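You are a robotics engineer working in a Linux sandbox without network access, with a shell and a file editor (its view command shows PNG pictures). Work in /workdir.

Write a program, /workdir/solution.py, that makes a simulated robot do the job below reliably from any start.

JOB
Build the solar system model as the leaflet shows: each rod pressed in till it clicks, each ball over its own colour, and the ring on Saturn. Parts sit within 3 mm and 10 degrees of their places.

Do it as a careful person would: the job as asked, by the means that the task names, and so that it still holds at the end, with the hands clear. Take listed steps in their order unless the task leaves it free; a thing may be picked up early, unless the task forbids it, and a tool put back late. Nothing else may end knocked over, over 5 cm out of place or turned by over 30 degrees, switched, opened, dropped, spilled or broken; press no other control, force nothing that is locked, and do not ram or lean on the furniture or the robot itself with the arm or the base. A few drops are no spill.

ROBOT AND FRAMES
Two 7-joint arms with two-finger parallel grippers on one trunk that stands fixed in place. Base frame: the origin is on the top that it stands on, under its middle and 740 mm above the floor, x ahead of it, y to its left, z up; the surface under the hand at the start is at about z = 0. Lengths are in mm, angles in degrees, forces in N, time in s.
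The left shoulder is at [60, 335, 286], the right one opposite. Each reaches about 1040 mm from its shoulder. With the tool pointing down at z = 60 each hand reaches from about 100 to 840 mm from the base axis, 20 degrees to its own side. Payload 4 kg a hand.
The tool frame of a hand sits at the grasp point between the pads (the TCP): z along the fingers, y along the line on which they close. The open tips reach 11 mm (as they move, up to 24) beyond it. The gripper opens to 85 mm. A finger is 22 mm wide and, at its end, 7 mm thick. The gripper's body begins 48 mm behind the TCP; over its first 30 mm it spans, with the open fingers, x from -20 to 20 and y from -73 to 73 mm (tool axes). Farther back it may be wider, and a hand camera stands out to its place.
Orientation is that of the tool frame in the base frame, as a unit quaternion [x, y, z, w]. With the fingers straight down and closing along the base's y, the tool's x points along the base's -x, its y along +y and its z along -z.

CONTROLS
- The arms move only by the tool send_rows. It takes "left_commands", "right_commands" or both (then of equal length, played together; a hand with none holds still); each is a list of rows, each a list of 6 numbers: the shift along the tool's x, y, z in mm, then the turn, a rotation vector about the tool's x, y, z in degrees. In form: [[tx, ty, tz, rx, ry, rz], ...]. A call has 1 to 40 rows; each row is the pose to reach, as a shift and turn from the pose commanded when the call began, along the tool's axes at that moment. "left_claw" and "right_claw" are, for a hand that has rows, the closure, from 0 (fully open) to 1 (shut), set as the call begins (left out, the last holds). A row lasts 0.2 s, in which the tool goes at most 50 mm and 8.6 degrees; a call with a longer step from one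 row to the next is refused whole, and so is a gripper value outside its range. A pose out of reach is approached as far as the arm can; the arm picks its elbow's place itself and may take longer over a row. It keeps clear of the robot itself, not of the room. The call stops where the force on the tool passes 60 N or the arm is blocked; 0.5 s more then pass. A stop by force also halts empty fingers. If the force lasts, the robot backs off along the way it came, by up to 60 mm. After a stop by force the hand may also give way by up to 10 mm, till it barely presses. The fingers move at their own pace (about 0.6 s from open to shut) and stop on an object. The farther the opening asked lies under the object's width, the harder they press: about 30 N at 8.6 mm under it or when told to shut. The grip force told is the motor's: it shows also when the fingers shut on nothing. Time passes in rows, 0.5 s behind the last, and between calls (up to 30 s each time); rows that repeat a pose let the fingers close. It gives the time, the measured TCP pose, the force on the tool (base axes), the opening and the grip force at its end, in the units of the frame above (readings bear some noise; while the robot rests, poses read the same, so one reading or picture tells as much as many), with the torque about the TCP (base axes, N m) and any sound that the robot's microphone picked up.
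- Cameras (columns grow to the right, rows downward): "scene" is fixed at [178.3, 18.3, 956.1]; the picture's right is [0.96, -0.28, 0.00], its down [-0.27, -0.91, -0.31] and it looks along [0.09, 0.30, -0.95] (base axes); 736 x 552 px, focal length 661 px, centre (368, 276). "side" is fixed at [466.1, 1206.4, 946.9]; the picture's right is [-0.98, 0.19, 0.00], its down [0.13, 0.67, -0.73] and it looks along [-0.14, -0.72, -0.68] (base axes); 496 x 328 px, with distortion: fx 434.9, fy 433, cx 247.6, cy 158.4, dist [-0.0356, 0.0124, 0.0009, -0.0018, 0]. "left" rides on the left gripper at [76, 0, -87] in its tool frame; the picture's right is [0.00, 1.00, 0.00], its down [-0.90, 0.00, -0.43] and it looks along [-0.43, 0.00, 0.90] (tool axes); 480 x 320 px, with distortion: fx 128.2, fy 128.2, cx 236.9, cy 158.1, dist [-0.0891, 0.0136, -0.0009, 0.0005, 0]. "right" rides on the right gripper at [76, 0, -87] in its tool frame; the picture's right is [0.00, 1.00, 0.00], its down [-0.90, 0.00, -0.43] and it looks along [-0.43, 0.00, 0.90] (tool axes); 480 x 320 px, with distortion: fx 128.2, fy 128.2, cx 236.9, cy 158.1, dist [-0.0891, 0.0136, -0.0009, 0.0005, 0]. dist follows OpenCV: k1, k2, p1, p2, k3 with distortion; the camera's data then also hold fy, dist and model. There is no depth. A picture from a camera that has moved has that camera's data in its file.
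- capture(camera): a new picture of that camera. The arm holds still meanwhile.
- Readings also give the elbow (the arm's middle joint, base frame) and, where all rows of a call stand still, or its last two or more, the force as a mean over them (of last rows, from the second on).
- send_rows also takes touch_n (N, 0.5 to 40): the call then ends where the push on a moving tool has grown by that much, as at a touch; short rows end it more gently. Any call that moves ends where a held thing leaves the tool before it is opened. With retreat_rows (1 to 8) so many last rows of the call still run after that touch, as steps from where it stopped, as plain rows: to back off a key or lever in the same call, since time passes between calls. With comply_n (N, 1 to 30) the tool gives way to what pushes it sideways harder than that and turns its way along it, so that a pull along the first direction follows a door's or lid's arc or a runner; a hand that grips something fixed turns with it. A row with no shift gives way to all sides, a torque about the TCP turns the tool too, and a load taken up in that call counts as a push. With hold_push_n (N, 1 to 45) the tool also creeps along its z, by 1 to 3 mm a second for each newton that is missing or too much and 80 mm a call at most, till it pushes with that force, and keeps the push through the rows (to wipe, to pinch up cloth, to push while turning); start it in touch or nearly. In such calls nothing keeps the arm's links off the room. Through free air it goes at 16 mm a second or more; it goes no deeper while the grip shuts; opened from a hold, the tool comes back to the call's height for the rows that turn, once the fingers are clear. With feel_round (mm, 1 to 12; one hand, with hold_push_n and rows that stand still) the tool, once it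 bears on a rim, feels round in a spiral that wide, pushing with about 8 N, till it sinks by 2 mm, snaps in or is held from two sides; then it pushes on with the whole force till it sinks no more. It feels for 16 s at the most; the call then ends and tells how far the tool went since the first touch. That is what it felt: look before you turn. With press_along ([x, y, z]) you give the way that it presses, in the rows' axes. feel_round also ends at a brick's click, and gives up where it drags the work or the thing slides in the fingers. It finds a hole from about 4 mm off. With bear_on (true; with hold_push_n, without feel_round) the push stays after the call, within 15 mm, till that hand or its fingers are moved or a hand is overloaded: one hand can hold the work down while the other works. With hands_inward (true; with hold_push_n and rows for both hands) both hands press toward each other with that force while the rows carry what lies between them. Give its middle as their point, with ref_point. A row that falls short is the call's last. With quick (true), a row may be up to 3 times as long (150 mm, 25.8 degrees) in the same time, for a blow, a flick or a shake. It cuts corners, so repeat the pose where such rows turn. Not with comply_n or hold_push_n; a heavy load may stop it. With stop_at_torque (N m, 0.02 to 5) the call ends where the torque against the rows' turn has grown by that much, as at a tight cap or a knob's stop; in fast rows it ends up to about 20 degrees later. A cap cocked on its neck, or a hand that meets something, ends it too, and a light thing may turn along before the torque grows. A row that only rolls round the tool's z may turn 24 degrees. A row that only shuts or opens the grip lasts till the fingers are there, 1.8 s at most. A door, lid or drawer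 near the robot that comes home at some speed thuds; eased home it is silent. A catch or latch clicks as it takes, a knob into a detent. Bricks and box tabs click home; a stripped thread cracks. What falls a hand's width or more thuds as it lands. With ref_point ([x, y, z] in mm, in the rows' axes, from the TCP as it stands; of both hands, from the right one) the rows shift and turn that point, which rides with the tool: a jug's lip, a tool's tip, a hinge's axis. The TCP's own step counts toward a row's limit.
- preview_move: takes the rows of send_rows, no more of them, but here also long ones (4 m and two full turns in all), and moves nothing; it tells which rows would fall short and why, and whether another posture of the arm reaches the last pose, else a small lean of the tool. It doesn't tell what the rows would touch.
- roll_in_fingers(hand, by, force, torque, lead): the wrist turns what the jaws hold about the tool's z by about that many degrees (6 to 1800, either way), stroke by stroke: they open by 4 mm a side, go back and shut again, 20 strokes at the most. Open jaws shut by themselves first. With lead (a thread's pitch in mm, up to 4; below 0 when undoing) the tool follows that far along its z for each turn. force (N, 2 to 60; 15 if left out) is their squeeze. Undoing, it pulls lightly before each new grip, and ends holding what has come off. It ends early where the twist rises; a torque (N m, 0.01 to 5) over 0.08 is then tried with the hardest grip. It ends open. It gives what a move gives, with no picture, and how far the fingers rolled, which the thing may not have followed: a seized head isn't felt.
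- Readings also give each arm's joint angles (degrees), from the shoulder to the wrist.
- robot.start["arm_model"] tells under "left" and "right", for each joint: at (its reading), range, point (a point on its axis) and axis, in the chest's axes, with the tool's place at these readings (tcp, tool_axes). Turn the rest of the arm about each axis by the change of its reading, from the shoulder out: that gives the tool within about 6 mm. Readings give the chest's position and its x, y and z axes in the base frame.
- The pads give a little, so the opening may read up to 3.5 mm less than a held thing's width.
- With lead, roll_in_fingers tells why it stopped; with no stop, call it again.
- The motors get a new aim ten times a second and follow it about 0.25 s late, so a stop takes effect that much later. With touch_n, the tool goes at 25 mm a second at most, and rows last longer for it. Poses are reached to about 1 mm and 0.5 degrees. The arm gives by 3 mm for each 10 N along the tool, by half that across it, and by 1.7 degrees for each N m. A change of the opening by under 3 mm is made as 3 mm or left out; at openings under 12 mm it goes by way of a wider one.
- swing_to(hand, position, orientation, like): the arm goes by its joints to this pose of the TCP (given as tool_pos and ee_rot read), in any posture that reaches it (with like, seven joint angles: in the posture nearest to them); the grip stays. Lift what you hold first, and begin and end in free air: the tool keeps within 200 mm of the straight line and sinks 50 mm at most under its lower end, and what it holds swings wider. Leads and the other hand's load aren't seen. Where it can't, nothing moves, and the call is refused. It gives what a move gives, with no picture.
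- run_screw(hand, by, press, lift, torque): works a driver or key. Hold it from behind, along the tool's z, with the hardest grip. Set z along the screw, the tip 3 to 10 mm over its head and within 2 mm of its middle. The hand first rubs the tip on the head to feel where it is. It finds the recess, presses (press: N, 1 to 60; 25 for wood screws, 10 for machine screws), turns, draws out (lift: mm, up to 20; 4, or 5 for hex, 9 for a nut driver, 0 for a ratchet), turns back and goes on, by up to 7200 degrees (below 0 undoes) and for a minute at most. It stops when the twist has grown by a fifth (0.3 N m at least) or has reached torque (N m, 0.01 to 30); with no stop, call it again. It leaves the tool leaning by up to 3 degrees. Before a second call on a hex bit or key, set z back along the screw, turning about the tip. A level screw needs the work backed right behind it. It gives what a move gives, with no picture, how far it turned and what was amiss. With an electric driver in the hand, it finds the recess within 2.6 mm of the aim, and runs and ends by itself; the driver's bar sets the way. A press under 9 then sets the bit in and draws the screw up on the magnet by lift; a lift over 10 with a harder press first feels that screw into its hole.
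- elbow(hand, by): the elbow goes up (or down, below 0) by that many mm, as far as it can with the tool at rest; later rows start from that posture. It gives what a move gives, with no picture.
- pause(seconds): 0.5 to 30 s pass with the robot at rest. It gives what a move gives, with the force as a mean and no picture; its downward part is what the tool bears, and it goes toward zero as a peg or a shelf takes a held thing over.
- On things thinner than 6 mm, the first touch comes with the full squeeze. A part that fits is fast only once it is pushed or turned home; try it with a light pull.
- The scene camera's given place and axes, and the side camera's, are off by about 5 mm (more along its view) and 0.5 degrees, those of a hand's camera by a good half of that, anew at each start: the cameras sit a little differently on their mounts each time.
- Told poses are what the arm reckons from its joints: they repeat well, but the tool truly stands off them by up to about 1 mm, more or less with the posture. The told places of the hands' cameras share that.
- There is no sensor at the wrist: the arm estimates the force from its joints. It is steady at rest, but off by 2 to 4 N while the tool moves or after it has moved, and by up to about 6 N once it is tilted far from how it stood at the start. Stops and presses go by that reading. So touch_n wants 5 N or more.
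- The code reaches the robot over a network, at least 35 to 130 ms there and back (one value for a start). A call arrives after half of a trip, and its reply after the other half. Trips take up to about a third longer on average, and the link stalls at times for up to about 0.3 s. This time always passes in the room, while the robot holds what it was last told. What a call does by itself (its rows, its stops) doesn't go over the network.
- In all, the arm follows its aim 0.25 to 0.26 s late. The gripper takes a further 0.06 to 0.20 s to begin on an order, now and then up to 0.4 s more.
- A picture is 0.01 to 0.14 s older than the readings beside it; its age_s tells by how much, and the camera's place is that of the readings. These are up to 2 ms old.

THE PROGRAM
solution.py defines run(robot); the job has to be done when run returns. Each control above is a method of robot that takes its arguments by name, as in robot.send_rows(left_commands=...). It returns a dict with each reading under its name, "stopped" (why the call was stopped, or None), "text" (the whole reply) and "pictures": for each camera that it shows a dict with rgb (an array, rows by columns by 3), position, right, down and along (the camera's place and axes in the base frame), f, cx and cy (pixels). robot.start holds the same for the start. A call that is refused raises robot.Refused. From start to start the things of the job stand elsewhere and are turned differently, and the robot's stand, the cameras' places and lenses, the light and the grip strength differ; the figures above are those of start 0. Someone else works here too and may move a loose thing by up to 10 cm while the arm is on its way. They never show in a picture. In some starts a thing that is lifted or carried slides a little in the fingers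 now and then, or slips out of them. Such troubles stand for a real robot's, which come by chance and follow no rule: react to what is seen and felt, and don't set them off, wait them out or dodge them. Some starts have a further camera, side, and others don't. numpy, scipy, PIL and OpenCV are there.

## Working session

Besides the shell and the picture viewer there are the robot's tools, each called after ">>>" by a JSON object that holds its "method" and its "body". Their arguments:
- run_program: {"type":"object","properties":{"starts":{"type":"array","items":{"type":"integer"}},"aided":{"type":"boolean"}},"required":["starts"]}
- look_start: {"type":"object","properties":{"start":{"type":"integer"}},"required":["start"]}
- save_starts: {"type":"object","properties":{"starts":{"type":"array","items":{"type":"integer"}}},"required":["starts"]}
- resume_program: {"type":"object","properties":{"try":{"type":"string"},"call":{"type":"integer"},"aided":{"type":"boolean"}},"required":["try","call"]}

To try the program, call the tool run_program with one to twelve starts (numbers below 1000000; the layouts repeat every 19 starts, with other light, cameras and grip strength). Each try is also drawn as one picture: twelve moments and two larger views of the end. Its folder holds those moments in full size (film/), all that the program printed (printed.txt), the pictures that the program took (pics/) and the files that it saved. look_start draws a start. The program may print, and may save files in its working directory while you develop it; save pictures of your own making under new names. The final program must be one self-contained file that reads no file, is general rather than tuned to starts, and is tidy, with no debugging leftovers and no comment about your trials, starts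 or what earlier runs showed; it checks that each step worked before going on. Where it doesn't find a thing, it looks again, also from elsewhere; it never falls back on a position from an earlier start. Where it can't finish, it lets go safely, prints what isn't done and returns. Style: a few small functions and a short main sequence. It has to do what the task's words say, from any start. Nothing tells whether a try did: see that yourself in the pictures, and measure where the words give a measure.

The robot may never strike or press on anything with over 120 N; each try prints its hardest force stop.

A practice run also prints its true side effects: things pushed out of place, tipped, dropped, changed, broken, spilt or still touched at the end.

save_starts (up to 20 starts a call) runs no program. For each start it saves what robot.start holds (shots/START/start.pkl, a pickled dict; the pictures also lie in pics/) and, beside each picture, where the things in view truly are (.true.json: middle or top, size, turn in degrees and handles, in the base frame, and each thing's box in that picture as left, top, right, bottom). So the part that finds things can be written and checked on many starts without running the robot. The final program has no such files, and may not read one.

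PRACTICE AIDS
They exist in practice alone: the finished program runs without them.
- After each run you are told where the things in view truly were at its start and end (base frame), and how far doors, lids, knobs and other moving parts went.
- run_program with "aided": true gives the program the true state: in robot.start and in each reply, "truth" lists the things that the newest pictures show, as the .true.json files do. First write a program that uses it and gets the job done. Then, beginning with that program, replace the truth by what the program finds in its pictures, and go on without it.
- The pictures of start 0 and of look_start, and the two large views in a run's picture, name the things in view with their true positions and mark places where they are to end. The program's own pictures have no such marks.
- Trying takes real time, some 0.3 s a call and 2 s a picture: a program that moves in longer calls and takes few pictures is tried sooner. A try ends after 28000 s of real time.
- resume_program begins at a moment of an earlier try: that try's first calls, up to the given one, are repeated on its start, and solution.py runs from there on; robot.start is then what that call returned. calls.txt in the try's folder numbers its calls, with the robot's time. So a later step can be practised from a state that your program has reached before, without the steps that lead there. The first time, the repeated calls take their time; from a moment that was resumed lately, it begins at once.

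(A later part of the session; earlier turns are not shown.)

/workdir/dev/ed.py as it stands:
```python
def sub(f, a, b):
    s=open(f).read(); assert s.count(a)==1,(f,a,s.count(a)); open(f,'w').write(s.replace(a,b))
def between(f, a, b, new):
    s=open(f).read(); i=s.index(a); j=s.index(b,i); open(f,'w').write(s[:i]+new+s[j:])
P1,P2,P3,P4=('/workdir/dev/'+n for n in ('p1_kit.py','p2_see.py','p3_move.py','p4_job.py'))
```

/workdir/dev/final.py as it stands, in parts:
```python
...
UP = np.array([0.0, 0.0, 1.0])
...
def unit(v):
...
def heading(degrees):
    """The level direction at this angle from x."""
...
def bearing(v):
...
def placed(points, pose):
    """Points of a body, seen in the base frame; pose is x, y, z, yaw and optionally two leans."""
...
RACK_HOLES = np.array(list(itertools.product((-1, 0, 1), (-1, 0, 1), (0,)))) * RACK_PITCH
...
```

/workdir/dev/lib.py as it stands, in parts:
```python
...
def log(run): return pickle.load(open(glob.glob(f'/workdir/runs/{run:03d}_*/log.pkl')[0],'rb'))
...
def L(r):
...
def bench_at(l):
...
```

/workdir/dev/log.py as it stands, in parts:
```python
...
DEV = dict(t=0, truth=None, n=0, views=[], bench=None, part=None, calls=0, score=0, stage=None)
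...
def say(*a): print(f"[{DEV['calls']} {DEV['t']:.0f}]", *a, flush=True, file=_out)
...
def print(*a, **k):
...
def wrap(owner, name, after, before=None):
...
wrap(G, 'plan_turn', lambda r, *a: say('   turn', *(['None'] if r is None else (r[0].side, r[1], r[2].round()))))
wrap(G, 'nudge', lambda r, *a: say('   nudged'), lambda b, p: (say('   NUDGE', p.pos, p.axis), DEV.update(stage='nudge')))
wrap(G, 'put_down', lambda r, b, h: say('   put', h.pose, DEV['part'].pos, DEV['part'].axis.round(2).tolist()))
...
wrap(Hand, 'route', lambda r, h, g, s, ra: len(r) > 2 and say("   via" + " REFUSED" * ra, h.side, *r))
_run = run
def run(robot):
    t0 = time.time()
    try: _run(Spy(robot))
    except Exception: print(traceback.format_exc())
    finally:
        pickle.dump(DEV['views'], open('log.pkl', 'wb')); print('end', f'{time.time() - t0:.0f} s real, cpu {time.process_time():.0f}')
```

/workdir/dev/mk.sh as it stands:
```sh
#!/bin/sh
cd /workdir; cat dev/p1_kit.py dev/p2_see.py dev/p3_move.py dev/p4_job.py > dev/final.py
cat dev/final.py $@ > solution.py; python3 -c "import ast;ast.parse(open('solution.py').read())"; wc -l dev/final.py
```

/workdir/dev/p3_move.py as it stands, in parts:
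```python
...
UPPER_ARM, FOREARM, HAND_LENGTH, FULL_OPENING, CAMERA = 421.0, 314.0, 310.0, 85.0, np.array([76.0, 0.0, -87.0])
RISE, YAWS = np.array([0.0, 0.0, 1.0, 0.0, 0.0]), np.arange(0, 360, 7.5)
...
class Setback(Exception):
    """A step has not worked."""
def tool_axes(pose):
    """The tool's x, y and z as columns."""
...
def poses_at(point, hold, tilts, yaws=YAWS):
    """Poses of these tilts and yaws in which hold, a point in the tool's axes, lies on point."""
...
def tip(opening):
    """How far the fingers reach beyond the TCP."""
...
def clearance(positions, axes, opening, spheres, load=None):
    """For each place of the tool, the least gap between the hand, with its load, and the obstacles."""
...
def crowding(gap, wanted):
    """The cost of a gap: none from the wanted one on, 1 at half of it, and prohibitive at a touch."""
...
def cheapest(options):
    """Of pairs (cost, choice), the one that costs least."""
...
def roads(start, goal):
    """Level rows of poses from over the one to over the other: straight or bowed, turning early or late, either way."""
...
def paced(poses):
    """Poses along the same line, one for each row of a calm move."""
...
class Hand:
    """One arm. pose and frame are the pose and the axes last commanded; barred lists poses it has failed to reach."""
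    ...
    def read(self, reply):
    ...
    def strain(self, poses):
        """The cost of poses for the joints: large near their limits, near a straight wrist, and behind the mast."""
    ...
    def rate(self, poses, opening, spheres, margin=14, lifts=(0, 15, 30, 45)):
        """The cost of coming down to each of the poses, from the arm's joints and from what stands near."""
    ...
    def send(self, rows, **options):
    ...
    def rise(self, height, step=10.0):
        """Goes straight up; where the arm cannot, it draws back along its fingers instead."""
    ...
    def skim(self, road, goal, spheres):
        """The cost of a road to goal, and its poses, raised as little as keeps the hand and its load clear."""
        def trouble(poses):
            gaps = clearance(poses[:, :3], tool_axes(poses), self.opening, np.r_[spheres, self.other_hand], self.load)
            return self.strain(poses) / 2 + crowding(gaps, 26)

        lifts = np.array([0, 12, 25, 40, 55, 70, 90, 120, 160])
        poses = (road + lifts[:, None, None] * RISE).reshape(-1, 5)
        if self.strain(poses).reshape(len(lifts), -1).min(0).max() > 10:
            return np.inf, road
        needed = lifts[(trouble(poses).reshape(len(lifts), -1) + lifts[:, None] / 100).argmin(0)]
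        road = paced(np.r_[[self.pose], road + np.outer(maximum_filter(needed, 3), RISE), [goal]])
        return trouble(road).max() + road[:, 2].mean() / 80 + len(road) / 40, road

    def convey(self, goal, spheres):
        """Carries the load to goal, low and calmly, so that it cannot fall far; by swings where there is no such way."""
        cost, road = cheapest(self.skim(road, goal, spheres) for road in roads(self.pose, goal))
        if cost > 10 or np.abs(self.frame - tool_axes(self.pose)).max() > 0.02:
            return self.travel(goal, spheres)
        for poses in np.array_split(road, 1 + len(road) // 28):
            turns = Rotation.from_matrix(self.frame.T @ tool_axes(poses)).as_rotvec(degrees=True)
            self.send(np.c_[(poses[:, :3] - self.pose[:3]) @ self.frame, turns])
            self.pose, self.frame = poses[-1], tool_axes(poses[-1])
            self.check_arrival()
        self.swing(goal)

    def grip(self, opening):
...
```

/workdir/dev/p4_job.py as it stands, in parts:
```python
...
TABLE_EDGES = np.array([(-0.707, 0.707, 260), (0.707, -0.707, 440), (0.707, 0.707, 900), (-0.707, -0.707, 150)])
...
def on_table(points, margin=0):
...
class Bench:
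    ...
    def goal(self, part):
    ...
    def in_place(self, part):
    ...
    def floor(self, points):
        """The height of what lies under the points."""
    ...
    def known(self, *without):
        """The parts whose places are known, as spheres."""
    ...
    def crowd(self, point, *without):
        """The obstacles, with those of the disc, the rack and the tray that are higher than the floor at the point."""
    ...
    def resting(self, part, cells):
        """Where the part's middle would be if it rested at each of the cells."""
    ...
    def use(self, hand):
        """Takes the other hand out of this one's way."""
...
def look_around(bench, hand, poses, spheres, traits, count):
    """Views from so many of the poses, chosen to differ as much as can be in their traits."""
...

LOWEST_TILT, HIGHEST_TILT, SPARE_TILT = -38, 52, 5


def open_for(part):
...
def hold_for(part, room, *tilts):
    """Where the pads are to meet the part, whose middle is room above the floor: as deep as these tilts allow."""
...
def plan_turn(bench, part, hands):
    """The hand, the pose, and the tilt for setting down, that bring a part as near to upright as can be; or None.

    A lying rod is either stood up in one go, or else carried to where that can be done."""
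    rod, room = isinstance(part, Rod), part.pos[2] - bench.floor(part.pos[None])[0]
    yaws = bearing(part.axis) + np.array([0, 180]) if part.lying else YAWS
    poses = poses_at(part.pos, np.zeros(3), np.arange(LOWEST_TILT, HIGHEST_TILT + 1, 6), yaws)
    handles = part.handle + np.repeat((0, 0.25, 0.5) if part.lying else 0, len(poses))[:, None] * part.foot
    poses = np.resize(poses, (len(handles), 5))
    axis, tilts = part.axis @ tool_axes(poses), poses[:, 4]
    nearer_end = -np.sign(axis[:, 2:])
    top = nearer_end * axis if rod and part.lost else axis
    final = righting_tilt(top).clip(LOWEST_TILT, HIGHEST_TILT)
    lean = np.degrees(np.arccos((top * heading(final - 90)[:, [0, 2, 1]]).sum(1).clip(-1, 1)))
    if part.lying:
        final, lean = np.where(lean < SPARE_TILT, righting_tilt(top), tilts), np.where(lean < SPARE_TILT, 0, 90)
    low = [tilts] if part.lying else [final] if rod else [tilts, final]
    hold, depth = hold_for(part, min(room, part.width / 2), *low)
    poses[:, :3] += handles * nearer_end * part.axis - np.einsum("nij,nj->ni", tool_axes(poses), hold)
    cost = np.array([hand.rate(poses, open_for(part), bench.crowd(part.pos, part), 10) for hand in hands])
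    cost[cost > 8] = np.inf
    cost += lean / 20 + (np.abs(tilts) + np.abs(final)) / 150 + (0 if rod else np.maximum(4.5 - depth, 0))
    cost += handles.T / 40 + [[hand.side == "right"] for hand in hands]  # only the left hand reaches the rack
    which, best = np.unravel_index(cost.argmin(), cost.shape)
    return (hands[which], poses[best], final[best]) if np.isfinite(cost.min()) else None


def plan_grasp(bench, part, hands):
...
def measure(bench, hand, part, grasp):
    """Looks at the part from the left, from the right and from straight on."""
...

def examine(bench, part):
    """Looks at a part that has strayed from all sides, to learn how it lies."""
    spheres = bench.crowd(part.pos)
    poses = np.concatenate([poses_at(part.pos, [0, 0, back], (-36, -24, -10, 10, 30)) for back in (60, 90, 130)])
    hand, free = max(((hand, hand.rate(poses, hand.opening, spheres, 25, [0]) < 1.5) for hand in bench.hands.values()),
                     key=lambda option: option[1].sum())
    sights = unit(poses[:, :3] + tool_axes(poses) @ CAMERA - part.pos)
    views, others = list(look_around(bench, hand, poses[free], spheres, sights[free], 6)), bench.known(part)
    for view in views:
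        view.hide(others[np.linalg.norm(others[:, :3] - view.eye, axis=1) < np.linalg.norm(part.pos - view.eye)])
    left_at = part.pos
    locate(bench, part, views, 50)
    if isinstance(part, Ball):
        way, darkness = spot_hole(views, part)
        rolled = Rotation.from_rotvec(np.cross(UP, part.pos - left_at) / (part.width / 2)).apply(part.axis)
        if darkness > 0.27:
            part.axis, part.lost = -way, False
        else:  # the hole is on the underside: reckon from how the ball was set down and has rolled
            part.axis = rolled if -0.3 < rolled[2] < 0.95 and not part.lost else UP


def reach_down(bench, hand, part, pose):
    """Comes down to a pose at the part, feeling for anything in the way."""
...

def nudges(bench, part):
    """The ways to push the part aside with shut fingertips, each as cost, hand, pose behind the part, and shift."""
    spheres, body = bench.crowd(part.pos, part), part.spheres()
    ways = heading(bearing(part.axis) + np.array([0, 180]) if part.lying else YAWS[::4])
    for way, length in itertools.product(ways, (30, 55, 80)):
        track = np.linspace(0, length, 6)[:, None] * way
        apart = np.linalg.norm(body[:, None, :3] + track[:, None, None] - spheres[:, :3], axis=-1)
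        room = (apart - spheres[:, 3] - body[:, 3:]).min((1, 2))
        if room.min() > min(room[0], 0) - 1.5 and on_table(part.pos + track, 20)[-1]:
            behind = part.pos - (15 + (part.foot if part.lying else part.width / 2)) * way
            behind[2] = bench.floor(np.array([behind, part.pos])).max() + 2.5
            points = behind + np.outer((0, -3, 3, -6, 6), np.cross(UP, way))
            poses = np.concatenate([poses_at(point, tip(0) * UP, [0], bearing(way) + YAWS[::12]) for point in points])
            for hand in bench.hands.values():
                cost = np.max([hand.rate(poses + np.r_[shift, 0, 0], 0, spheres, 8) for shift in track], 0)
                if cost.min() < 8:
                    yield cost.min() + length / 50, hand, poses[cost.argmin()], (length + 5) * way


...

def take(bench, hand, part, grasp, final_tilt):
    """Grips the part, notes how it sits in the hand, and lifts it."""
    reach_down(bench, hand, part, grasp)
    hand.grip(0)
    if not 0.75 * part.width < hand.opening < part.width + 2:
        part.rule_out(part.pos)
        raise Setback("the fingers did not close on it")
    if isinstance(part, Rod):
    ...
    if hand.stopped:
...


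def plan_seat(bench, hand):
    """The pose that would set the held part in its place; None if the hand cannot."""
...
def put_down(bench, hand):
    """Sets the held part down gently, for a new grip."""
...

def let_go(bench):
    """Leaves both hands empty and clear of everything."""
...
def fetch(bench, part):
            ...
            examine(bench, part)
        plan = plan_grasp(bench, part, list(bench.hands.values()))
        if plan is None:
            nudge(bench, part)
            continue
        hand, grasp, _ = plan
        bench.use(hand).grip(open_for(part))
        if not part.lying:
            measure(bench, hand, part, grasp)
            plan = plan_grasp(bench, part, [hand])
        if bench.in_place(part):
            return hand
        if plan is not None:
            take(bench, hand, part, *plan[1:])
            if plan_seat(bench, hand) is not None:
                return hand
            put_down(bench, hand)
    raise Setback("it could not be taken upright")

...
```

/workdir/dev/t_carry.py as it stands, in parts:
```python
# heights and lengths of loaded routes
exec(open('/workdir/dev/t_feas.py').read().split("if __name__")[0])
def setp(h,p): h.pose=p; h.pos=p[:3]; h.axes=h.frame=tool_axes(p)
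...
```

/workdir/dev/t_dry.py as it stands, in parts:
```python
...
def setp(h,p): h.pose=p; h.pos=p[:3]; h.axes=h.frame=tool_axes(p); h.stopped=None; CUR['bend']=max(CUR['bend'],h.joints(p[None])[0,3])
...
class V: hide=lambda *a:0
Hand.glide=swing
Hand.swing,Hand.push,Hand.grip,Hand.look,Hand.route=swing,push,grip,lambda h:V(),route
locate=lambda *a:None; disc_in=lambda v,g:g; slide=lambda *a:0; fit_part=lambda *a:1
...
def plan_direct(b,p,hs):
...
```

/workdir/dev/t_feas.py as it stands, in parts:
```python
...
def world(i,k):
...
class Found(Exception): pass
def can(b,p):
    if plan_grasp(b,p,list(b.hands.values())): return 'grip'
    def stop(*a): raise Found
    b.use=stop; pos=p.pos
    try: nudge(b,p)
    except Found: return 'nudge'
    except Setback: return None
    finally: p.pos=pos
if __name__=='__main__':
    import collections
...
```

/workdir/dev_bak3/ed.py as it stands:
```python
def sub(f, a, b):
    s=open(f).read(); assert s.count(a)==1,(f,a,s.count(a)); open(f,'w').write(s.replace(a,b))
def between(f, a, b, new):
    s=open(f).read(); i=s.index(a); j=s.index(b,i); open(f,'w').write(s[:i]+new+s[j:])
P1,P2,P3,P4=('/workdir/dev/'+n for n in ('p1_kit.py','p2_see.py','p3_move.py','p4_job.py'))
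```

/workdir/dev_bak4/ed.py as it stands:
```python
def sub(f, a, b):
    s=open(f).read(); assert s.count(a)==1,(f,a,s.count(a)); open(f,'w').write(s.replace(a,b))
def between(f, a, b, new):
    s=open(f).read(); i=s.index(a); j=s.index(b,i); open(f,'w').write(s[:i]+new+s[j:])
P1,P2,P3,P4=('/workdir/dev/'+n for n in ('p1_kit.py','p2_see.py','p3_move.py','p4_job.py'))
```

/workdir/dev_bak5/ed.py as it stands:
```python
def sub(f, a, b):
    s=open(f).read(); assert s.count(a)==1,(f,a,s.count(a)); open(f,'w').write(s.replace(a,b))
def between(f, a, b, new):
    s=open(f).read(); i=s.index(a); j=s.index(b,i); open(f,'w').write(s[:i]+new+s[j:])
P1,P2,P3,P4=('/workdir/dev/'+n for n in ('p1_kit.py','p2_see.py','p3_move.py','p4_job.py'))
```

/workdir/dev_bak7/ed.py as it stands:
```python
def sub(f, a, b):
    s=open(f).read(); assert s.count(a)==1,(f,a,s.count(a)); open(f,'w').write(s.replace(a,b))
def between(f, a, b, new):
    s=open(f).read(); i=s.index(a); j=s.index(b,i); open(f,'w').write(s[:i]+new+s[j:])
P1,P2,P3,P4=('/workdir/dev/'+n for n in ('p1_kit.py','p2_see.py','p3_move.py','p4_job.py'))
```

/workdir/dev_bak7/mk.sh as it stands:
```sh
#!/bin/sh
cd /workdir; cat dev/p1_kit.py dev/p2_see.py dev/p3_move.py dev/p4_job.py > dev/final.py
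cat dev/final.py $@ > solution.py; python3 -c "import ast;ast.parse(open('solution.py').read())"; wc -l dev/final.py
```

```bash
cd /workdir; cat > /tmp/e.py <<'EOF'
exec(open('dev/ed.py').read())
sub(P3, """        road = paced(np.r_[[self.pose], road + np.outer(maximum_filter(needed, 3), RISE), [goal]])
""", """        road = road + np.outer(maximum_filter(needed, 3), RISE)
        road = paced(np.array([self.pose, *road, np.r_[goal[:3], road[-1, 3:]]]))
""")
sub(P3, "crowding(gaps, 26)", "crowding(gaps, 20)")
EOF
python3 /tmp/e.py; python3 dev/t_carry.py v 18 > tmp/a.txt & python3 dev/t_carry.py q 0 3 7 12 13 15 > tmp/b.txt; wait; cat tmp/a.txt tmp/b.txt
```

```text
white rod of neptune c 2.0 gap 24@12 strain 0.0 dq 3 [24, 47, 36, 36, 48, 24, 24, 24, 24, 24, 24, 24, 24, 40]
white rod of uranus  c 2.0 gap 23@16 strain 0.0 dq 4 [24, 24, 24, 48, 36, 36, 36, 36, 36, 48, 24, 24, 24, 26]
white rod of mars    c 2.2 gap 17@27 strain 0.0 dq 3 [24, 24, 24, 24, 24, 48, 36, 36, 41, 24, 24, 24, 24, 24, 24, 24, 40]
grey rod of earth    c 1.8 gap 21@4 strain 0.0 dq 3 [24, 48, 36, 48, 24, 24, 26]
grey rod of venus    c 2.1 gap 24@0 strain 0.0 dq 3 [24, 24, 24, 45, 45, 24, 24, 24, 24, 24, 24, 24, 26]
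grey rod of mercury  c 2.1 gap 24@11 strain 0.0 dq 3 [24, 24, 24, 24, 24, 24, 48, 48, 24, 24, 24, 24, 26]
black rod of saturn  c 1.9 gap 20@3 strain 0.0 dq 3 [24, 48, 44, 24, 24, 40]
black rod of jupiter c 2.1 gap 23@11 strain 0.0 dq 3 [24, 48, 40, 36, 36, 36, 42, 24, 24, 24, 26]
black rod of sun     c 2.3 gap 16@16 strain 0.0 dq 3 [24, 24, 24, 24, 24, 48, 24, 24, 24, 24, 24, 40]
neptune ball         c 6.0 gap 16@15 strain 5.9 dq 18 [42, 42, 42, 50, 55, 55, 91, 118, 146, 172, 197, 202, 202, 202, 202, 193, 168, 142, 92, 73, 73]
uranus ball          c 1.8 gap 22@19 strain 0.3 dq 8 [42, 42, 42, 42, 49, 54, 67, 58, 67, 73, 82]
mars ball            c 1.8 gap 21@5 strain 0.5 dq 3 [30, 42, 42, 48, 54, 53, 73, 73]
earth ball           c 2.6 gap 19@19 strain 0.2 dq 6 [44, 66, 72, 85, 85, 97, 82, 59, 57, 67, 48, 74, 88, 88, 105, 108, 104, 88, 91]
venus ball           c 4.0 gap 11@0 strain 1.1 dq 16 [30, 30, 30, 30, 36, 42, 42, 42, 42, 54, 55, 79, 97, 102, 128, 153, 177, 176, 178, 178, 178, 178, 156, 131, 105]
mercury ball         c 2.2 gap 17@25 strain 0.5 dq 6 [30, 30, 38, 42, 30, 42, 46, 65, 85, 73, 73, 81, 88, 91]
saturn ball          c 2.8 gap 20@13 strain 0.4 dq 6 [43, 43, 43, 43, 43, 43, 43, 43, 55, 61, 75, 94, 113, 89, 89, 89, 101, 109, 109, 109, 112, 134, 139]
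jupiter ball         c 2.5 gap 20@0 strain 0.4 dq 8 [42, 39, 42, 42, 42, 42, 42, 42, 42, 42, 42, 42, 42, 43, 58, 80, 96, 95, 108, 122, 138, 127]
sun ball             c 2.9 gap 20@6 strain 0.3 dq 12 [42, 42, 47, 42, 42, 54, 55, 77, 94, 109, 88, 88, 95, 114, 135, 138, 138, 138, 138, 127]
ring                 c 4.3 gap 6@28 strain 0.0 dq 3 [48, 69, 84, 84, 60, 55, 82, 109, 136, 163, 191, 204, 180, 168, 140]
rods rows,mean h,max h,gap,cpu,n [23.3 30.5 48.  21.3  2.3  2. ] worst gaps [16.  17.3 19.7 21.2 22.8]
balls rows,mean h,max h,gap,cpu,n [ 35.8  79.  131.9  18.3   1.9   3. ] worst gaps [10.6 15.8 16.6 19.4 19.6]
neptune ball         c 8.2 gap 16@3 strain 10.2 dq 18 [42, 42, 42, 55, 62, 89, 115, 142, 167, 190, 202, 202, 202, 202, 200, 175, 150, 124, 98, 73, 73]
rods rows,mean h,max h,gap,cpu,n [25.1 30.9 48.5 22.2  2.1  2.1] worst gaps [15.6 16.8 16.9 17.  18.6]
balls rows,mean h,max h,gap,cpu,n [ 32.4  77.4 122.4  18.2   2.    2.6] worst gaps [11.2 12.6 14.6 14.6 14.8]
```

```bash
cd /workdir; cat > /tmp/e.py <<'EOF'
exec(open('dev/ed.py').read())
between(P3, "def roads(start, goal):", "def paced(", '''def roads(start, goal):
    """Level lines of poses between two: straight or bowed, turning early or late and either way, leaning or not."""
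    progress, change = np.linspace(0, 1, 25)[:, None], goal - start
    arch, aside = np.sin(np.pi * progress), heading(bearing(change) + 90)[:2]
    turnings = [np.interp(progress, span, (0, 1)) for span in ((0, 1), (0, 0.6), (0.4, 1))]
    yaws = change[3] % 360, change[3] % -360
    for bow, turning, yaw, lean in itertools.product((0, -40, 40, -90, 90), turnings, yaws, (0, -28)):
        shift = np.c_[progress * change[:2] + bow * arch * aside, np.full(len(arch), min(change[2], 0))]
        yield start + np.c_[shift, turning * yaw, turning * change[4] + lean * arch]


''')
EOF
python3 /tmp/e.py; python3 dev/t_carry.py v 18 | tail -12 > tmp/a.txt & python3 dev/t_carry.py q 0 3 7 12 > tmp/b.txt; wait; cat tmp/a.txt tmp/b.txt
```

```text
neptune ball         c 2.4 gap 17@11 strain 0.4 dq 11 [42, 42, 50, 55, 50, 42, 46, 65, 70, 72, 85, 85, 97, 91, 82, 94, 73, 82]
uranus ball          c 1.8 gap 22@19 strain 0.3 dq 8 [42, 42, 42, 42, 49, 54, 67, 58, 67, 73, 82]
mars ball            c 1.8 gap 21@5 strain 0.5 dq 3 [30, 42, 42, 48, 54, 53, 73, 73]
earth ball           c 2.6 gap 19@19 strain 0.2 dq 6 [44, 66, 72, 85, 85, 97, 82, 59, 57, 67, 48, 74, 88, 88, 105, 108, 104, 88, 91]
venus ball           c 2.8 gap 16@0 strain 0.3 dq 10 [30, 29, 38, 41, 41, 54, 54, 61, 69, 82, 84, 84, 84, 96, 90, 87, 102, 87, 87, 99, 108]
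mercury ball         c 2.2 gap 17@25 strain 0.5 dq 6 [30, 30, 38, 42, 30, 42, 46, 65, 85, 73, 73, 81, 88, 91]
saturn ball          c 2.8 gap 20@13 strain 0.4 dq 6 [43, 43, 43, 43, 43, 43, 43, 43, 55, 61, 75, 94, 113, 89, 89, 89, 101, 109, 109, 109, 112, 134, 139]
jupiter ball         c 2.5 gap 20@0 strain 0.4 dq 8 [42, 39, 42, 42, 42, 42, 42, 42, 42, 42, 42, 42, 42, 43, 58, 80, 96, 95, 108, 122, 138, 127]
sun ball             c 2.7 gap 21@20 strain 0.3 dq 8 [42, 41, 42, 42, 42, 42, 42, 42, 43, 43, 43, 56, 78, 100, 98, 123, 138, 138, 138, 138, 127]
ring                 c 4.3 gap 6@28 strain 0.0 dq 3 [47, 69, 84, 84, 60, 55, 83, 109, 137, 164, 191, 204, 180, 168, 140]
rods rows,mean h,max h,gap,cpu,n [23.7 30.1 47.1 21.7  3.8  2. ] worst gaps [17.3 19.  19.7 21.2 22.8]
balls rows,mean h,max h,gap,cpu,n [ 34.4  68.4 111.5  19.2   3.2   2.4] worst gaps [16.2 16.6 17.2 19.4 20. ]
rods rows,mean h,max h,gap,cpu,n [25.1 30.9 48.4 22.1  3.8  2.1] worst gaps [16.9 17.5 18.6 18.8 19. ]
balls rows,mean h,max h,gap,cpu,n [ 32.   71.5 114.   18.3   3.    2.4] worst gaps [14.6 14.8 15.1 15.4 16. ]
```

```bash
cd /workdir; cat > /tmp/e.py <<'EOF'
exec(open('dev/ed.py').read())
sub(P4, '''def examine(bench, part):
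    """Looks at a part that has strayed from all sides, to learn how it lies."""
    spheres = bench.crowd(part.pos)
    poses = np.concatenate([poses_at(part.pos, [0, 0, back], (-36, -24, -10, 10, 30)) for back in (60, 90, 130)])
    hand, free = max(((hand, hand.rate(poses, hand.opening, spheres, 25, [0]) < 1.5) for hand in bench.hands.values()),
                     key=lambda option: option[1].sum())
    sights = unit(poses[:, :3] + tool_axes(poses) @ CAMERA - part.pos)
    views, others = list(look_around(bench, hand, poses[free], spheres, sights[free], 6)), bench.known(part)
''', '''def in_sight(bench, part, eyes):
    """From which of the eyes the part shows past the obstacles, even if it lies low."""
    point, spheres = np.r_[part.pos[:2], bench.floor(part.pos[None]) + part.width / 2], bench.crowd(part.pos, part)
    lines, centres = eyes - point, spheres[:, :3] - point
    nearest = (lines @ centres.T / (lines ** 2).sum(1)[:, None]).clip(0, 1)[..., None] * lines[:, None]
    return (np.linalg.norm(nearest - centres, axis=-1) > spheres[:, 3] + part.width / 4).all(1)


def examine(bench, part):
    """Looks at a part that has strayed from all sides, to learn how it lies."""
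    spheres, others = bench.crowd(part.pos), bench.known(part)
    poses = np.concatenate([poses_at(part.pos, [0, 0, back], (-36, -24, -10, 10, 30)) for back in (60, 90, 130)])
    hand, free = max(((hand, hand.rate(poses, hand.opening, spheres, 25, [0]) < 1.5) for hand in bench.hands.values()),
                     key=lambda option: option[1].sum())
    eyes = poses[:, :3] + tool_axes(poses) @ CAMERA
    clear = free & in_sight(bench, part, eyes)
    good = clear if clear.sum() > 10 else free
    views = list(look_around(bench, hand, poses[good], spheres, unit(eyes[good] - part.pos), 6))
''')
sub(P4, "np.repeat((0, 0.25, 0.5) if part.lying else 0, len(poses))[:, None] * part.foot", "np.repeat(ROD_GRIPS if part.lying else 0, len(poses))[:, None] * part.foot")
sub(P4, "LOWEST_TILT, HIGHEST_TILT, SPARE_TILT = -38, 52, 5\n", "LOWEST_TILT, HIGHEST_TILT, SPARE_TILT = -38, 52, 5\nROD_GRIPS = (0, 0.25, 0.5, -0.35, -0.7, -1.1)  # from a lying rod's handle toward its nearer end, in half lengths\n")
sub(P4, '''    cost[cost > 8] = np.inf
''', '''    cost[(cost > 8) | (handles.T < part.handle) & (np.abs(tilts - 7) > 35)] = np.inf
''')
sub(P4, "cost += handles.T / 40 + [[", "cost += np.abs(handles.T - part.handle) / 40\n    cost += [[")
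between(P4, "def nudges(bench, part):", "def take(bench", '''def nudges(bench, part, hand, way):
    """The pushes with shut fingertips that move the part this way: cost, hand, pose behind the part, and shift."""
    spheres, body = bench.crowd(part.pos, part), part.spheres()
    behind = part.pos - (16 + (part.foot if part.lying else part.width / 2)) * way
    behind[2] = bench.floor(np.array([behind, part.pos])).max() + 2.5
    points = behind + np.outer((0, -4, 4, -8, 8) if part.lying else [0], np.cross(UP, way))
    poses = np.concatenate([poses_at(p, tip(0) * UP, range(-45, 46, 15), bearing(way) + YAWS[::12]) for p in points])
    poses[:, 2] += 11 * np.abs(np.sin(np.radians(poses[:, 4])))
    cost = hand.rate(poses, 0, np.r_[spheres, body], 8)
    extra = np.abs(poses[:, 4]) / 20 + np.arange(len(poses)) / 50 + 2 * max(way[:2] @ TABLE_EDGES[0, :2], 0)
    for length in range(15, 130, 15):
        poses, extra, cost = poses[cost < 8], extra[cost < 8], cost[cost < 8]
        room = (np.linalg.norm(body[:, None, :3] + length * way - spheres[:, :3], axis=-1) - spheres[:, 3]).min()
        if not len(poses) or room < body[0, 3] - length / 6 or not on_table(part.pos + length * way[None], 20):
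            return
        cost = np.maximum(cost, hand.rate(poses + np.r_[(length + 5) * way, 0, 0], 0, spheres, 8))
        best = np.where(cost < 8, cost + extra, np.inf)
        if np.isfinite(best.min()):
            yield best.min() + length / 80 - min(room - body[0, 3], 25) / 8, hand, poses[best.argmin()], length * way


def nudge(bench, part):
    """Pushes a part that lies where no hand can grip it to where one can, or at least to where there is more room."""
    def frees(option):
        part.pos = np.minimum(start + option[3], bench.resting(part, start + option[3][None])[0])
        plan, part.pos = plan_turn(bench, part, hands), start
        return plan

    start, hands = part.pos, list(bench.hands.values())
    ways = heading(bearing(part.axis) + np.array([0, 180]) if part.lying else YAWS[::4])
    options = sorted((o for hand in hands for way in ways for o in nudges(bench, part, hand, way)), key=lambda o: o[0])
    if not options or start[2] > bench.floor(start[None]) + part.width / 2 + 12:
        part.pos = None
        raise Setback("no hand can get at it")
    _, hand, pose, shift = next(filter(frees, options[:20]), options[0])
    bench.use(hand).grip(0)
    reach_down(bench, hand, part, pose)
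    part.pos, bench.felt = None, bench.felt[:0]
    hand.push(shift + 5 * unit(shift), step=4, touch_n=10)
    hand.push(-4 * unit(shift), step=4)
    hand.rise(45)


''')
between(P4, "        plan = plan_grasp(bench, part, list(bench.hands.values()))\n", '    raise Setback("it could not be taken upright")', '''        plan = plan_grasp(bench, part, list(bench.hands.values()))
        if plan is not None:
            hand, grasp, _ = plan
            bench.use(hand).grip(open_for(part))
            if not part.lying:
                measure(bench, hand, part, grasp)
                plan = plan_grasp(bench, part, [hand])
            if bench.in_place(part):
                return hand
        if plan is None:
            nudge(bench, part)
            continue
        take(bench, hand, part, *plan[1:])
        if plan_seat(bench, hand) is not None:
            return hand
        put_down(bench, hand)
''')
sub('dev/t_feas.py', '''    def stop(*a): raise Found
    b.use=stop; pos=p.pos
    try: nudge(b,p)
    except Found: return 'nudge'
    except Setback: return None
    finally: p.pos=pos
''', '''    pos=p.pos; b.use=lambda h:h; globals()['reach_down']=lambda *a:0
    def push(h,shift,**k): raise Found(shift-5*unit(shift))
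    Hand.grip,Hand.push=lambda *a:0,push
    try:
        for n in (1,2,3):
            at=p.pos
            try: nudge(b,p)
            except Found as f: p.pos=np.minimum(at+f.args[0],b.resting(p,at+f.args[0][None])[0])
            if V: print('  nudged',at,p.pos)
            if plan_grasp(b,p,list(b.hands.values())): return f'nudge{n}'
    except Setback: return None
    finally: p.pos=pos
V=0
''')
EOF
python3 /tmp/e.py
cat > dev/t_cases.py <<'EOF'
exec(open('/workdir/dev/t_feas.py').read().split("if __name__")[0])
V=1
for run,call,pos,axis in (('221',589,(264,287,35.5),(0.3,0.3,-.9)),('222',565,(184.2,317,17.3),(.52,-.61,-.6)),('224',190,(465,512,28),(-.8,.6,0)),('224',742,(-99,64,13.5),(0.3,0.3,-.9)),
        ('225',74,(422,464,4),(-.57,.82,0)),('225',661,(422,464,4),(-.57,.82,0)),('225',692,(389,503,4),(-.65,.76,0)),('226',357,(381.5,380.2,28),(1,.07,0)),('227',782,(133,91.4,28.5),UP)):
    l=[l for l in L('036_start'+run) if l['call']<=call][-1]; b,p=bench_at(l); p.pos=np.array(pos,float); p.axis=unit(np.array(axis,float)); p.lost=p.strayed=True
    t0=time.time(); r=plan_grasp(b,p,list(b.hands.values())); print(run,call,p.name,r and (r[0].side,r[1],r[2]),can(b,p),f'{time.time()-t0:.0f}s',flush=True)
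EOF
python3 dev/t_cases.py
```

```text
221 589 mercury ball None None 1s
222 565 saturn ball None None 2s
  nudged [465. 512.  28.] [453. 521.  28.]
224 190 grey rod of earth None nudge1 1s
224 742 venus ball None None 1s
  nudged [422. 464.   4.] [413.4 476.3   4. ]
  nudged [413.4 476.3   4. ] [404.9 488.6   4. ]
  nudged [404.9 488.6   4. ] [473.4 390.1   4. ]
225 74 white rod of neptune None nudge3 4s
  nudged [422. 464.   4.] [473.4 390.1   4. ]
225 661 white rod of neptune None nudge1 2s
  nudged [389. 503.   4.] [447.5 434.6   4. ]
225 692 white rod of neptune None nudge1 3s
226 357 black rod of jupiter ('left', array([364.8, 379. ,  49.9,   4. ,  -2. ]), np.float64(-2.0)) grip 0s
  nudged [133.   91.4  28.5] [125.5  78.4  27.4]
227 782 neptune ball None nudge1 6s
```

```bash
cd /workdir; cat > /tmp/t.py <<'EOF'
exec(open('/workdir/dev/t_feas.py').read().split("if __name__")[0])
for run,call,pos,axis in (('221',589,(264,287,35.5),(0.3,0.3,-.9)),('222',565,(184.2,317,17.3),(.52,-.61,-.6)),('224',742,(-99,64,13.5),(0.3,0.3,-.9))):
    l=[l for l in L('036_start'+run) if l['call']<=call][-1]; b,p=bench_at(l); p.pos=np.array(pos,float); p.axis=unit(np.array(axis,float)); p.lost=p.strayed=True
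    sp=b.crowd(p.pos,p); print(run)
    for op in (open_for(p),p.width+7):
      for h in b.hands.values():
        poses=np.concatenate([poses_at(p.pos,hold_for(p,p.width/2,t)[0],[t]) for t in range(-62,63,6)]); st=np.max([h.strain(poses+x*RISE) for x in (0,45)],0); ok=st<5
        if not ok.any(): continue
        poses,st=poses[ok],st[ok]; A=tool_axes(poses)
        g0=clearance(poses[:,:3],A,op,sp); g=np.min([clearance(poses[:,:3]+x*UP,A,op,sp) for x in (0,15,30,45)],0); gz=np.min([clearance(poses[:,:3]-x*A[:,:,2],A,op,sp) for x in (0,15,30,45,60)],0)
        print(' ',op,h.side,'at',g0.max().round(1),poses[g0.argmax(),3:],'vertical',g.max().round(1),poses[g.argmax(),3:],st[g.argmax()].round(1),'axial',gz.max().round(1),poses[gz.argmax(),3:])
    for q in b.balls:
        if q.done:
            x,q.pos=q.pos,None; r=plan_grasp(b,p,list(b.hands.values())); q.pos=x
            if r: print('  without',q.name,r[1])
EOF
python3 /tmp/t.py
```

```text
221
  38.0 left at -2.2 [330.  -8.] vertical -2.2 [330.  -8.] 1.2 axial -2.2 [330.  -8.]
  38.0 right at -1.5 [315.  10.] vertical -1.5 [315.  10.] 0.2 axial -1.5 [315.  10.]
  31.0 left at 0.2 [330.  -8.] vertical 0.2 [330.  -8.] 1.2 axial 0.2 [330.  -8.]
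  31.0 right at 0.2 [330.  -8.] vertical 0.2 [330.  -8.] 0.1 axial 0.2 [330.  -8.]
  without neptune ball [265.1 286.4  53.8 330.    4. ]
  without venus ball [265.3 286.8  53.6 172.5  -2. ]
222
  58.0 left at -6.1 [  7.5 -26. ] vertical -6.1 [  7.5 -26. ] 0.7 axial -6.1 [  7.5 -26. ]
  58.0 right at 7.6 [15. -8.] vertical 2.5 [ 15. -14.] 0.3 axial 2.5 [ 15. -14.]
  51.0 left at -6.1 [  7.5 -26. ] vertical -6.1 [  7.5 -26. ] 0.7 axial -6.1 [  7.5 -26. ]
  51.0 right at 7.6 [15. -8.] vertical 2.5 [ 15. -14.] 0.3 axial 2.5 [ 15. -14.]
  without neptune ball [187.8 318.   25.3  15.  -14. ]
  without venus ball [187.8 317.5  25.3   7.5 -14. ]
224
  42.0 left at -37.6 [  7.5 -50. ] vertical -37.6 [  7.5 -50. ] 4.8 axial -37.6 [  7.5 -50. ]
  42.0 right at -4.3 [232.5  28. ] vertical -5.5 [ 60. -32.] 3.8 axial -4.3 [232.5  28. ]
  35.0 left at -37.0 [  0. -38.] vertical -37.0 [  0. -38.] 0.2 axial -37.0 [  0. -38.]
  35.0 right at -4.3 [232.5  28. ] vertical -5.5 [ 60. -32.] 3.8 axial -4.3 [232.5  28. ]
```

```bash
cd /workdir; cat > /tmp/e.py <<'EOF'
exec(open('dev/ed.py').read())
sub(P4, '''def let_go(bench):''', '''def make_room(bench, part):
    """Sets a mounted ball aside if that lets a hand get at the part; tells whether there was such a ball."""
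    hands = list(bench.hands.values())
    for ball in bench.balls:
        if ball.done and not (bench.ring.done and ball.planet == bench.ring.planet):
            ball.pos = None
            helps, ball.pos = plan_turn(bench, part, hands), bench.goal(ball)
            plan = helps and plan_direct(bench, ball, hands)
            if plan:
                ball.done = False
                bench.use(plan[0]).grip(open_for(ball))
                take(bench, plan[0], ball, *plan[1:])
                put_down(bench, plan[0])
                return True
    return False


def let_go(bench):''')
sub(P4, '''        if plan is None:
            nudge(bench, part)
            continue
        take(bench, hand, part, *plan[1:])
        if plan_seat(bench, hand) is not None:
            return hand
        put_down(bench, hand)
''', '''        if plan is not None:
            take(bench, hand, part, *plan[1:])
            if plan_seat(bench, hand) is not None:
                return hand
            put_down(bench, hand)
        elif not make_room(bench, part):
            nudge(bench, part)
''')
sub('dev/log.py', "wrap(G, 'nudge',", "wrap(G, 'make_room', lambda r, *a: say('   ROOM', r))\nwrap(G, 'nudge',")
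sub('dev/log.py', "_run = run\n", "wrap(Hand, 'travel', nop, lambda h, g, *a, **k: h.load and say('   LOADED SWING', h.side, h.pose, g))\n_run = run\n")
sub('dev/t_dry.py', "Hand.glide=swing\n", "Hand.convey=lambda h,g,s:setp(h,g)\n")
EOF
python3 /tmp/e.py; cat > /tmp/t.py <<'EOF'
exec(open('/workdir/dev/t_feas.py').read().split("if __name__")[0])
for i in (0,13,18):
    out=[]
    for k in range(18):
        b,_=world(i,18); b0,_=world(i,0); p=b.parts[k]; p.pos=b0.parts[k].pos if k else placed(RACK_HOLES,b.rack)[0]+p.foot*UP; p.done=False
        if k<9: b.parts[k+9].pos=None
        r=plan_direct(b,p,list(b.hands.values())); out.append(f"{p.planet[:3]}:{r and r[0].side[0]}{r and r[2]}")
    print(i,*out)
EOF
python3 /tmp/t.py > tmp/a.txt & timeout 500 python3 dev/t_feas.py rod-disc,rod-gap,rod-rack,ball-edge 60 > tmp/b.txt; wait; cat tmp/a.txt tmp/b.txt
```

```text
0 nep:l-14 ura:l-14 mar:NoneNone ear:l-7 ven:l0 mer:l-14 sat:l0 jup:l0 sun:l0 nep:r35 ura:r30 mar:r45 ear:l-20 ven:r35 mer:l-20 sat:r35 jup:r30 sun:r35
13 nep:l-14 ura:l-14 mar:NoneNone ear:l-33 ven:l-33 mer:l-7 sat:l0 jup:l0 sun:l0 nep:r35 ura:r30 mar:r-20 ear:l-20 ven:r30 mer:l-20 sat:r35 jup:r30 sun:r35
18 nep:l-7 ura:l-20 mar:NoneNone ear:l-7 ven:l-14 mer:l-14 sat:l0 jup:l0 sun:l0 nep:r35 ura:r25 mar:r35 ear:l-20 ven:r10 mer:l-10 sat:r35 jup:r30 sun:r35
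rod-disc {'grip': 60} 8s []
rod-gap {'grip': 57, 'nudge2': 1, 'nudge1': 2} 17s []
rod-rack {'grip': 51, 'nudge1': 3, 'later grip': 6} 13s []
ball-edge {'grip': 56, 'bare nudge1': 1, 'nudge1': 3} 67s []
```

```bash
cd /workdir; cat > /tmp/t.py <<'EOF'
exec(open('/workdir/dev/t_feas.py').read().split("if __name__")[0])
for i in (0,13,18):
    out=[]
    for k in range(9):
        b,_=world(i,9); b0,_=world(i,0); p=b.parts[k]; p.pos=b0.parts[k].pos if k else placed(RACK_HOLES,b.rack)[0]+p.foot*UP; p.done=False
        r=plan_direct(b,p,list(b.hands.values())); out.append(f"{p.planet[:3]}:{r and r[0].side[0]}{r and r[2]}")
    print(i,*out)
EOF
python3 /tmp/t.py; cat > dev/x_slip.py <<'EOF'

RNG = {}
_carry = carry
def carry(bench, hand, part):
    rng = RNG.setdefault('r', np.random.default_rng(int(abs(bench.robot.start['left_tool_pos'][0]) * 10) + SEED))
    if RNG.setdefault(part.name, 0) == 0 and WANT(part) and rng.random() < CHANCE:
        goal, sp = plan_seat(bench, hand) + (part.entry + 40) * RISE, bench.crowd(np.zeros(3))
        cost, road = cheapest(hand.skim(road, goal, sp) for road in roads(hand.pose, goal))
        n = rng.integers(1, len(road) - 5)
        for k, poses in enumerate([*np.array_split(road[:n], 1 + n // 28), road[n:n + 5]]):
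            extra = {}
            if k > n // 28: hand.load, extra = None, {f'{hand.side}_claw': max(0.0, 1 - open_for(part) / 85)}
            hand.send(np.c_[(poses[:, :3] - hand.pose[:3]) @ hand.frame, Rotation.from_matrix(hand.frame.T @ tool_axes(poses)).as_rotvec(degrees=True)], **extra)
            hand.pose, hand.frame = poses[-1], tool_axes(poses[-1])
        RNG[part.name] = 1
        say('DROP', part.name, road[n])
        raise Setback('practice drop')
    RNG[part.name] = 1
    return _carry(bench, hand, part)
EOF
cat > dev/x_t6.py <<'EOF'

SEED, CHANCE, WANT = 12, 0.2, lambda p: True
DEV['cap'] = 1500
EOF
cat > /tmp/e.py <<'EOF'
exec(open('dev/ed.py').read())
sub('dev/log.py', "    except Exception: print(traceback.format_exc())", "    except RuntimeError as e: print(e)\n    except Exception: print(traceback.format_exc()[-900:])")
EOF
python3 /tmp/e.py; sh dev/mk.sh dev/log.py dev/x_slip.py dev/x_t6.py;  awk 'length>120{print FILENAME": "FNR": "length}' dev/p*.py; python3 dev/t_dry.py 5; cat > /tmp/t.py <<'EOF'
exec(open('/workdir/dev/t_feas.py').read().split("if __name__")[0])
l=[l for l in L('036_start225') if l['call']<=674][-1]; b,p=bench_at(l)
def look_around(bench, hand, poses, spheres, traits, count):
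    chosen = [0]
    while len(chosen) < min(count, len(poses)): chosen.append(np.linalg.norm(traits[:, None] - traits[chosen], axis=2).min(1).argmax())
    print(len(poses), traits[chosen].round(2).tolist()); raise SystemExit
examine(b,p)
EOF
python3 /tmp/t.py
```

```text
0 nep:l-14 ura:l-14 mar:l-14 ear:l0 ven:l-7 mer:l-7 sat:l0 jup:l0 sun:l0
13 nep:l-14 ura:l-14 mar:l-14 ear:l0 ven:l-7 mer:l-7 sat:l0 jup:l0 sun:l0
18 nep:l-7 ura:l-14 mar:l-14 ear:l0 ven:l0 mer:l-7 sat:l0 jup:l0 sun:l0
1525 dev/final.py
dev/p3_move.py: 292: 121
5 swings 100 vias 2 bend 140.6 24s nep:r30 ura:r30 mar:r35 ear:r25 ven:r18 mer:r35 sat:r30 jup:r30 sun:r35
278 [[-0.54, 0.71, 0.45], [0.63, -0.63, 0.45], [-0.35, -0.35, 0.87], [0.08, 0.29, 0.95], [-0.66, 0.18, 0.73], [0.45, -0.19, 0.87]]
```

```bash
cd /workdir; python3 - <<'EOF'
exec(open('dev/ed.py').read())
sub(P3, "Carries the load to goal, low and calmly, so that it cannot fall far; by swings where there is no such way.", "Carries the load to goal, low and calmly, so that it cannot fall far; by swings where no road allows that.")
EOF
sh dev/mk.sh dev/log.py dev/x_slip.py dev/x_t6.py; awk 'length>120{print FILENAME": "FNR": "length}' dev/p*.py; rm -f runs/036_start22[378]/log.pkl; df -h /workdir | tail -1
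```

```text
1525 dev/final.py
/dev/vda        252G  2.8G   79G   4% /
```

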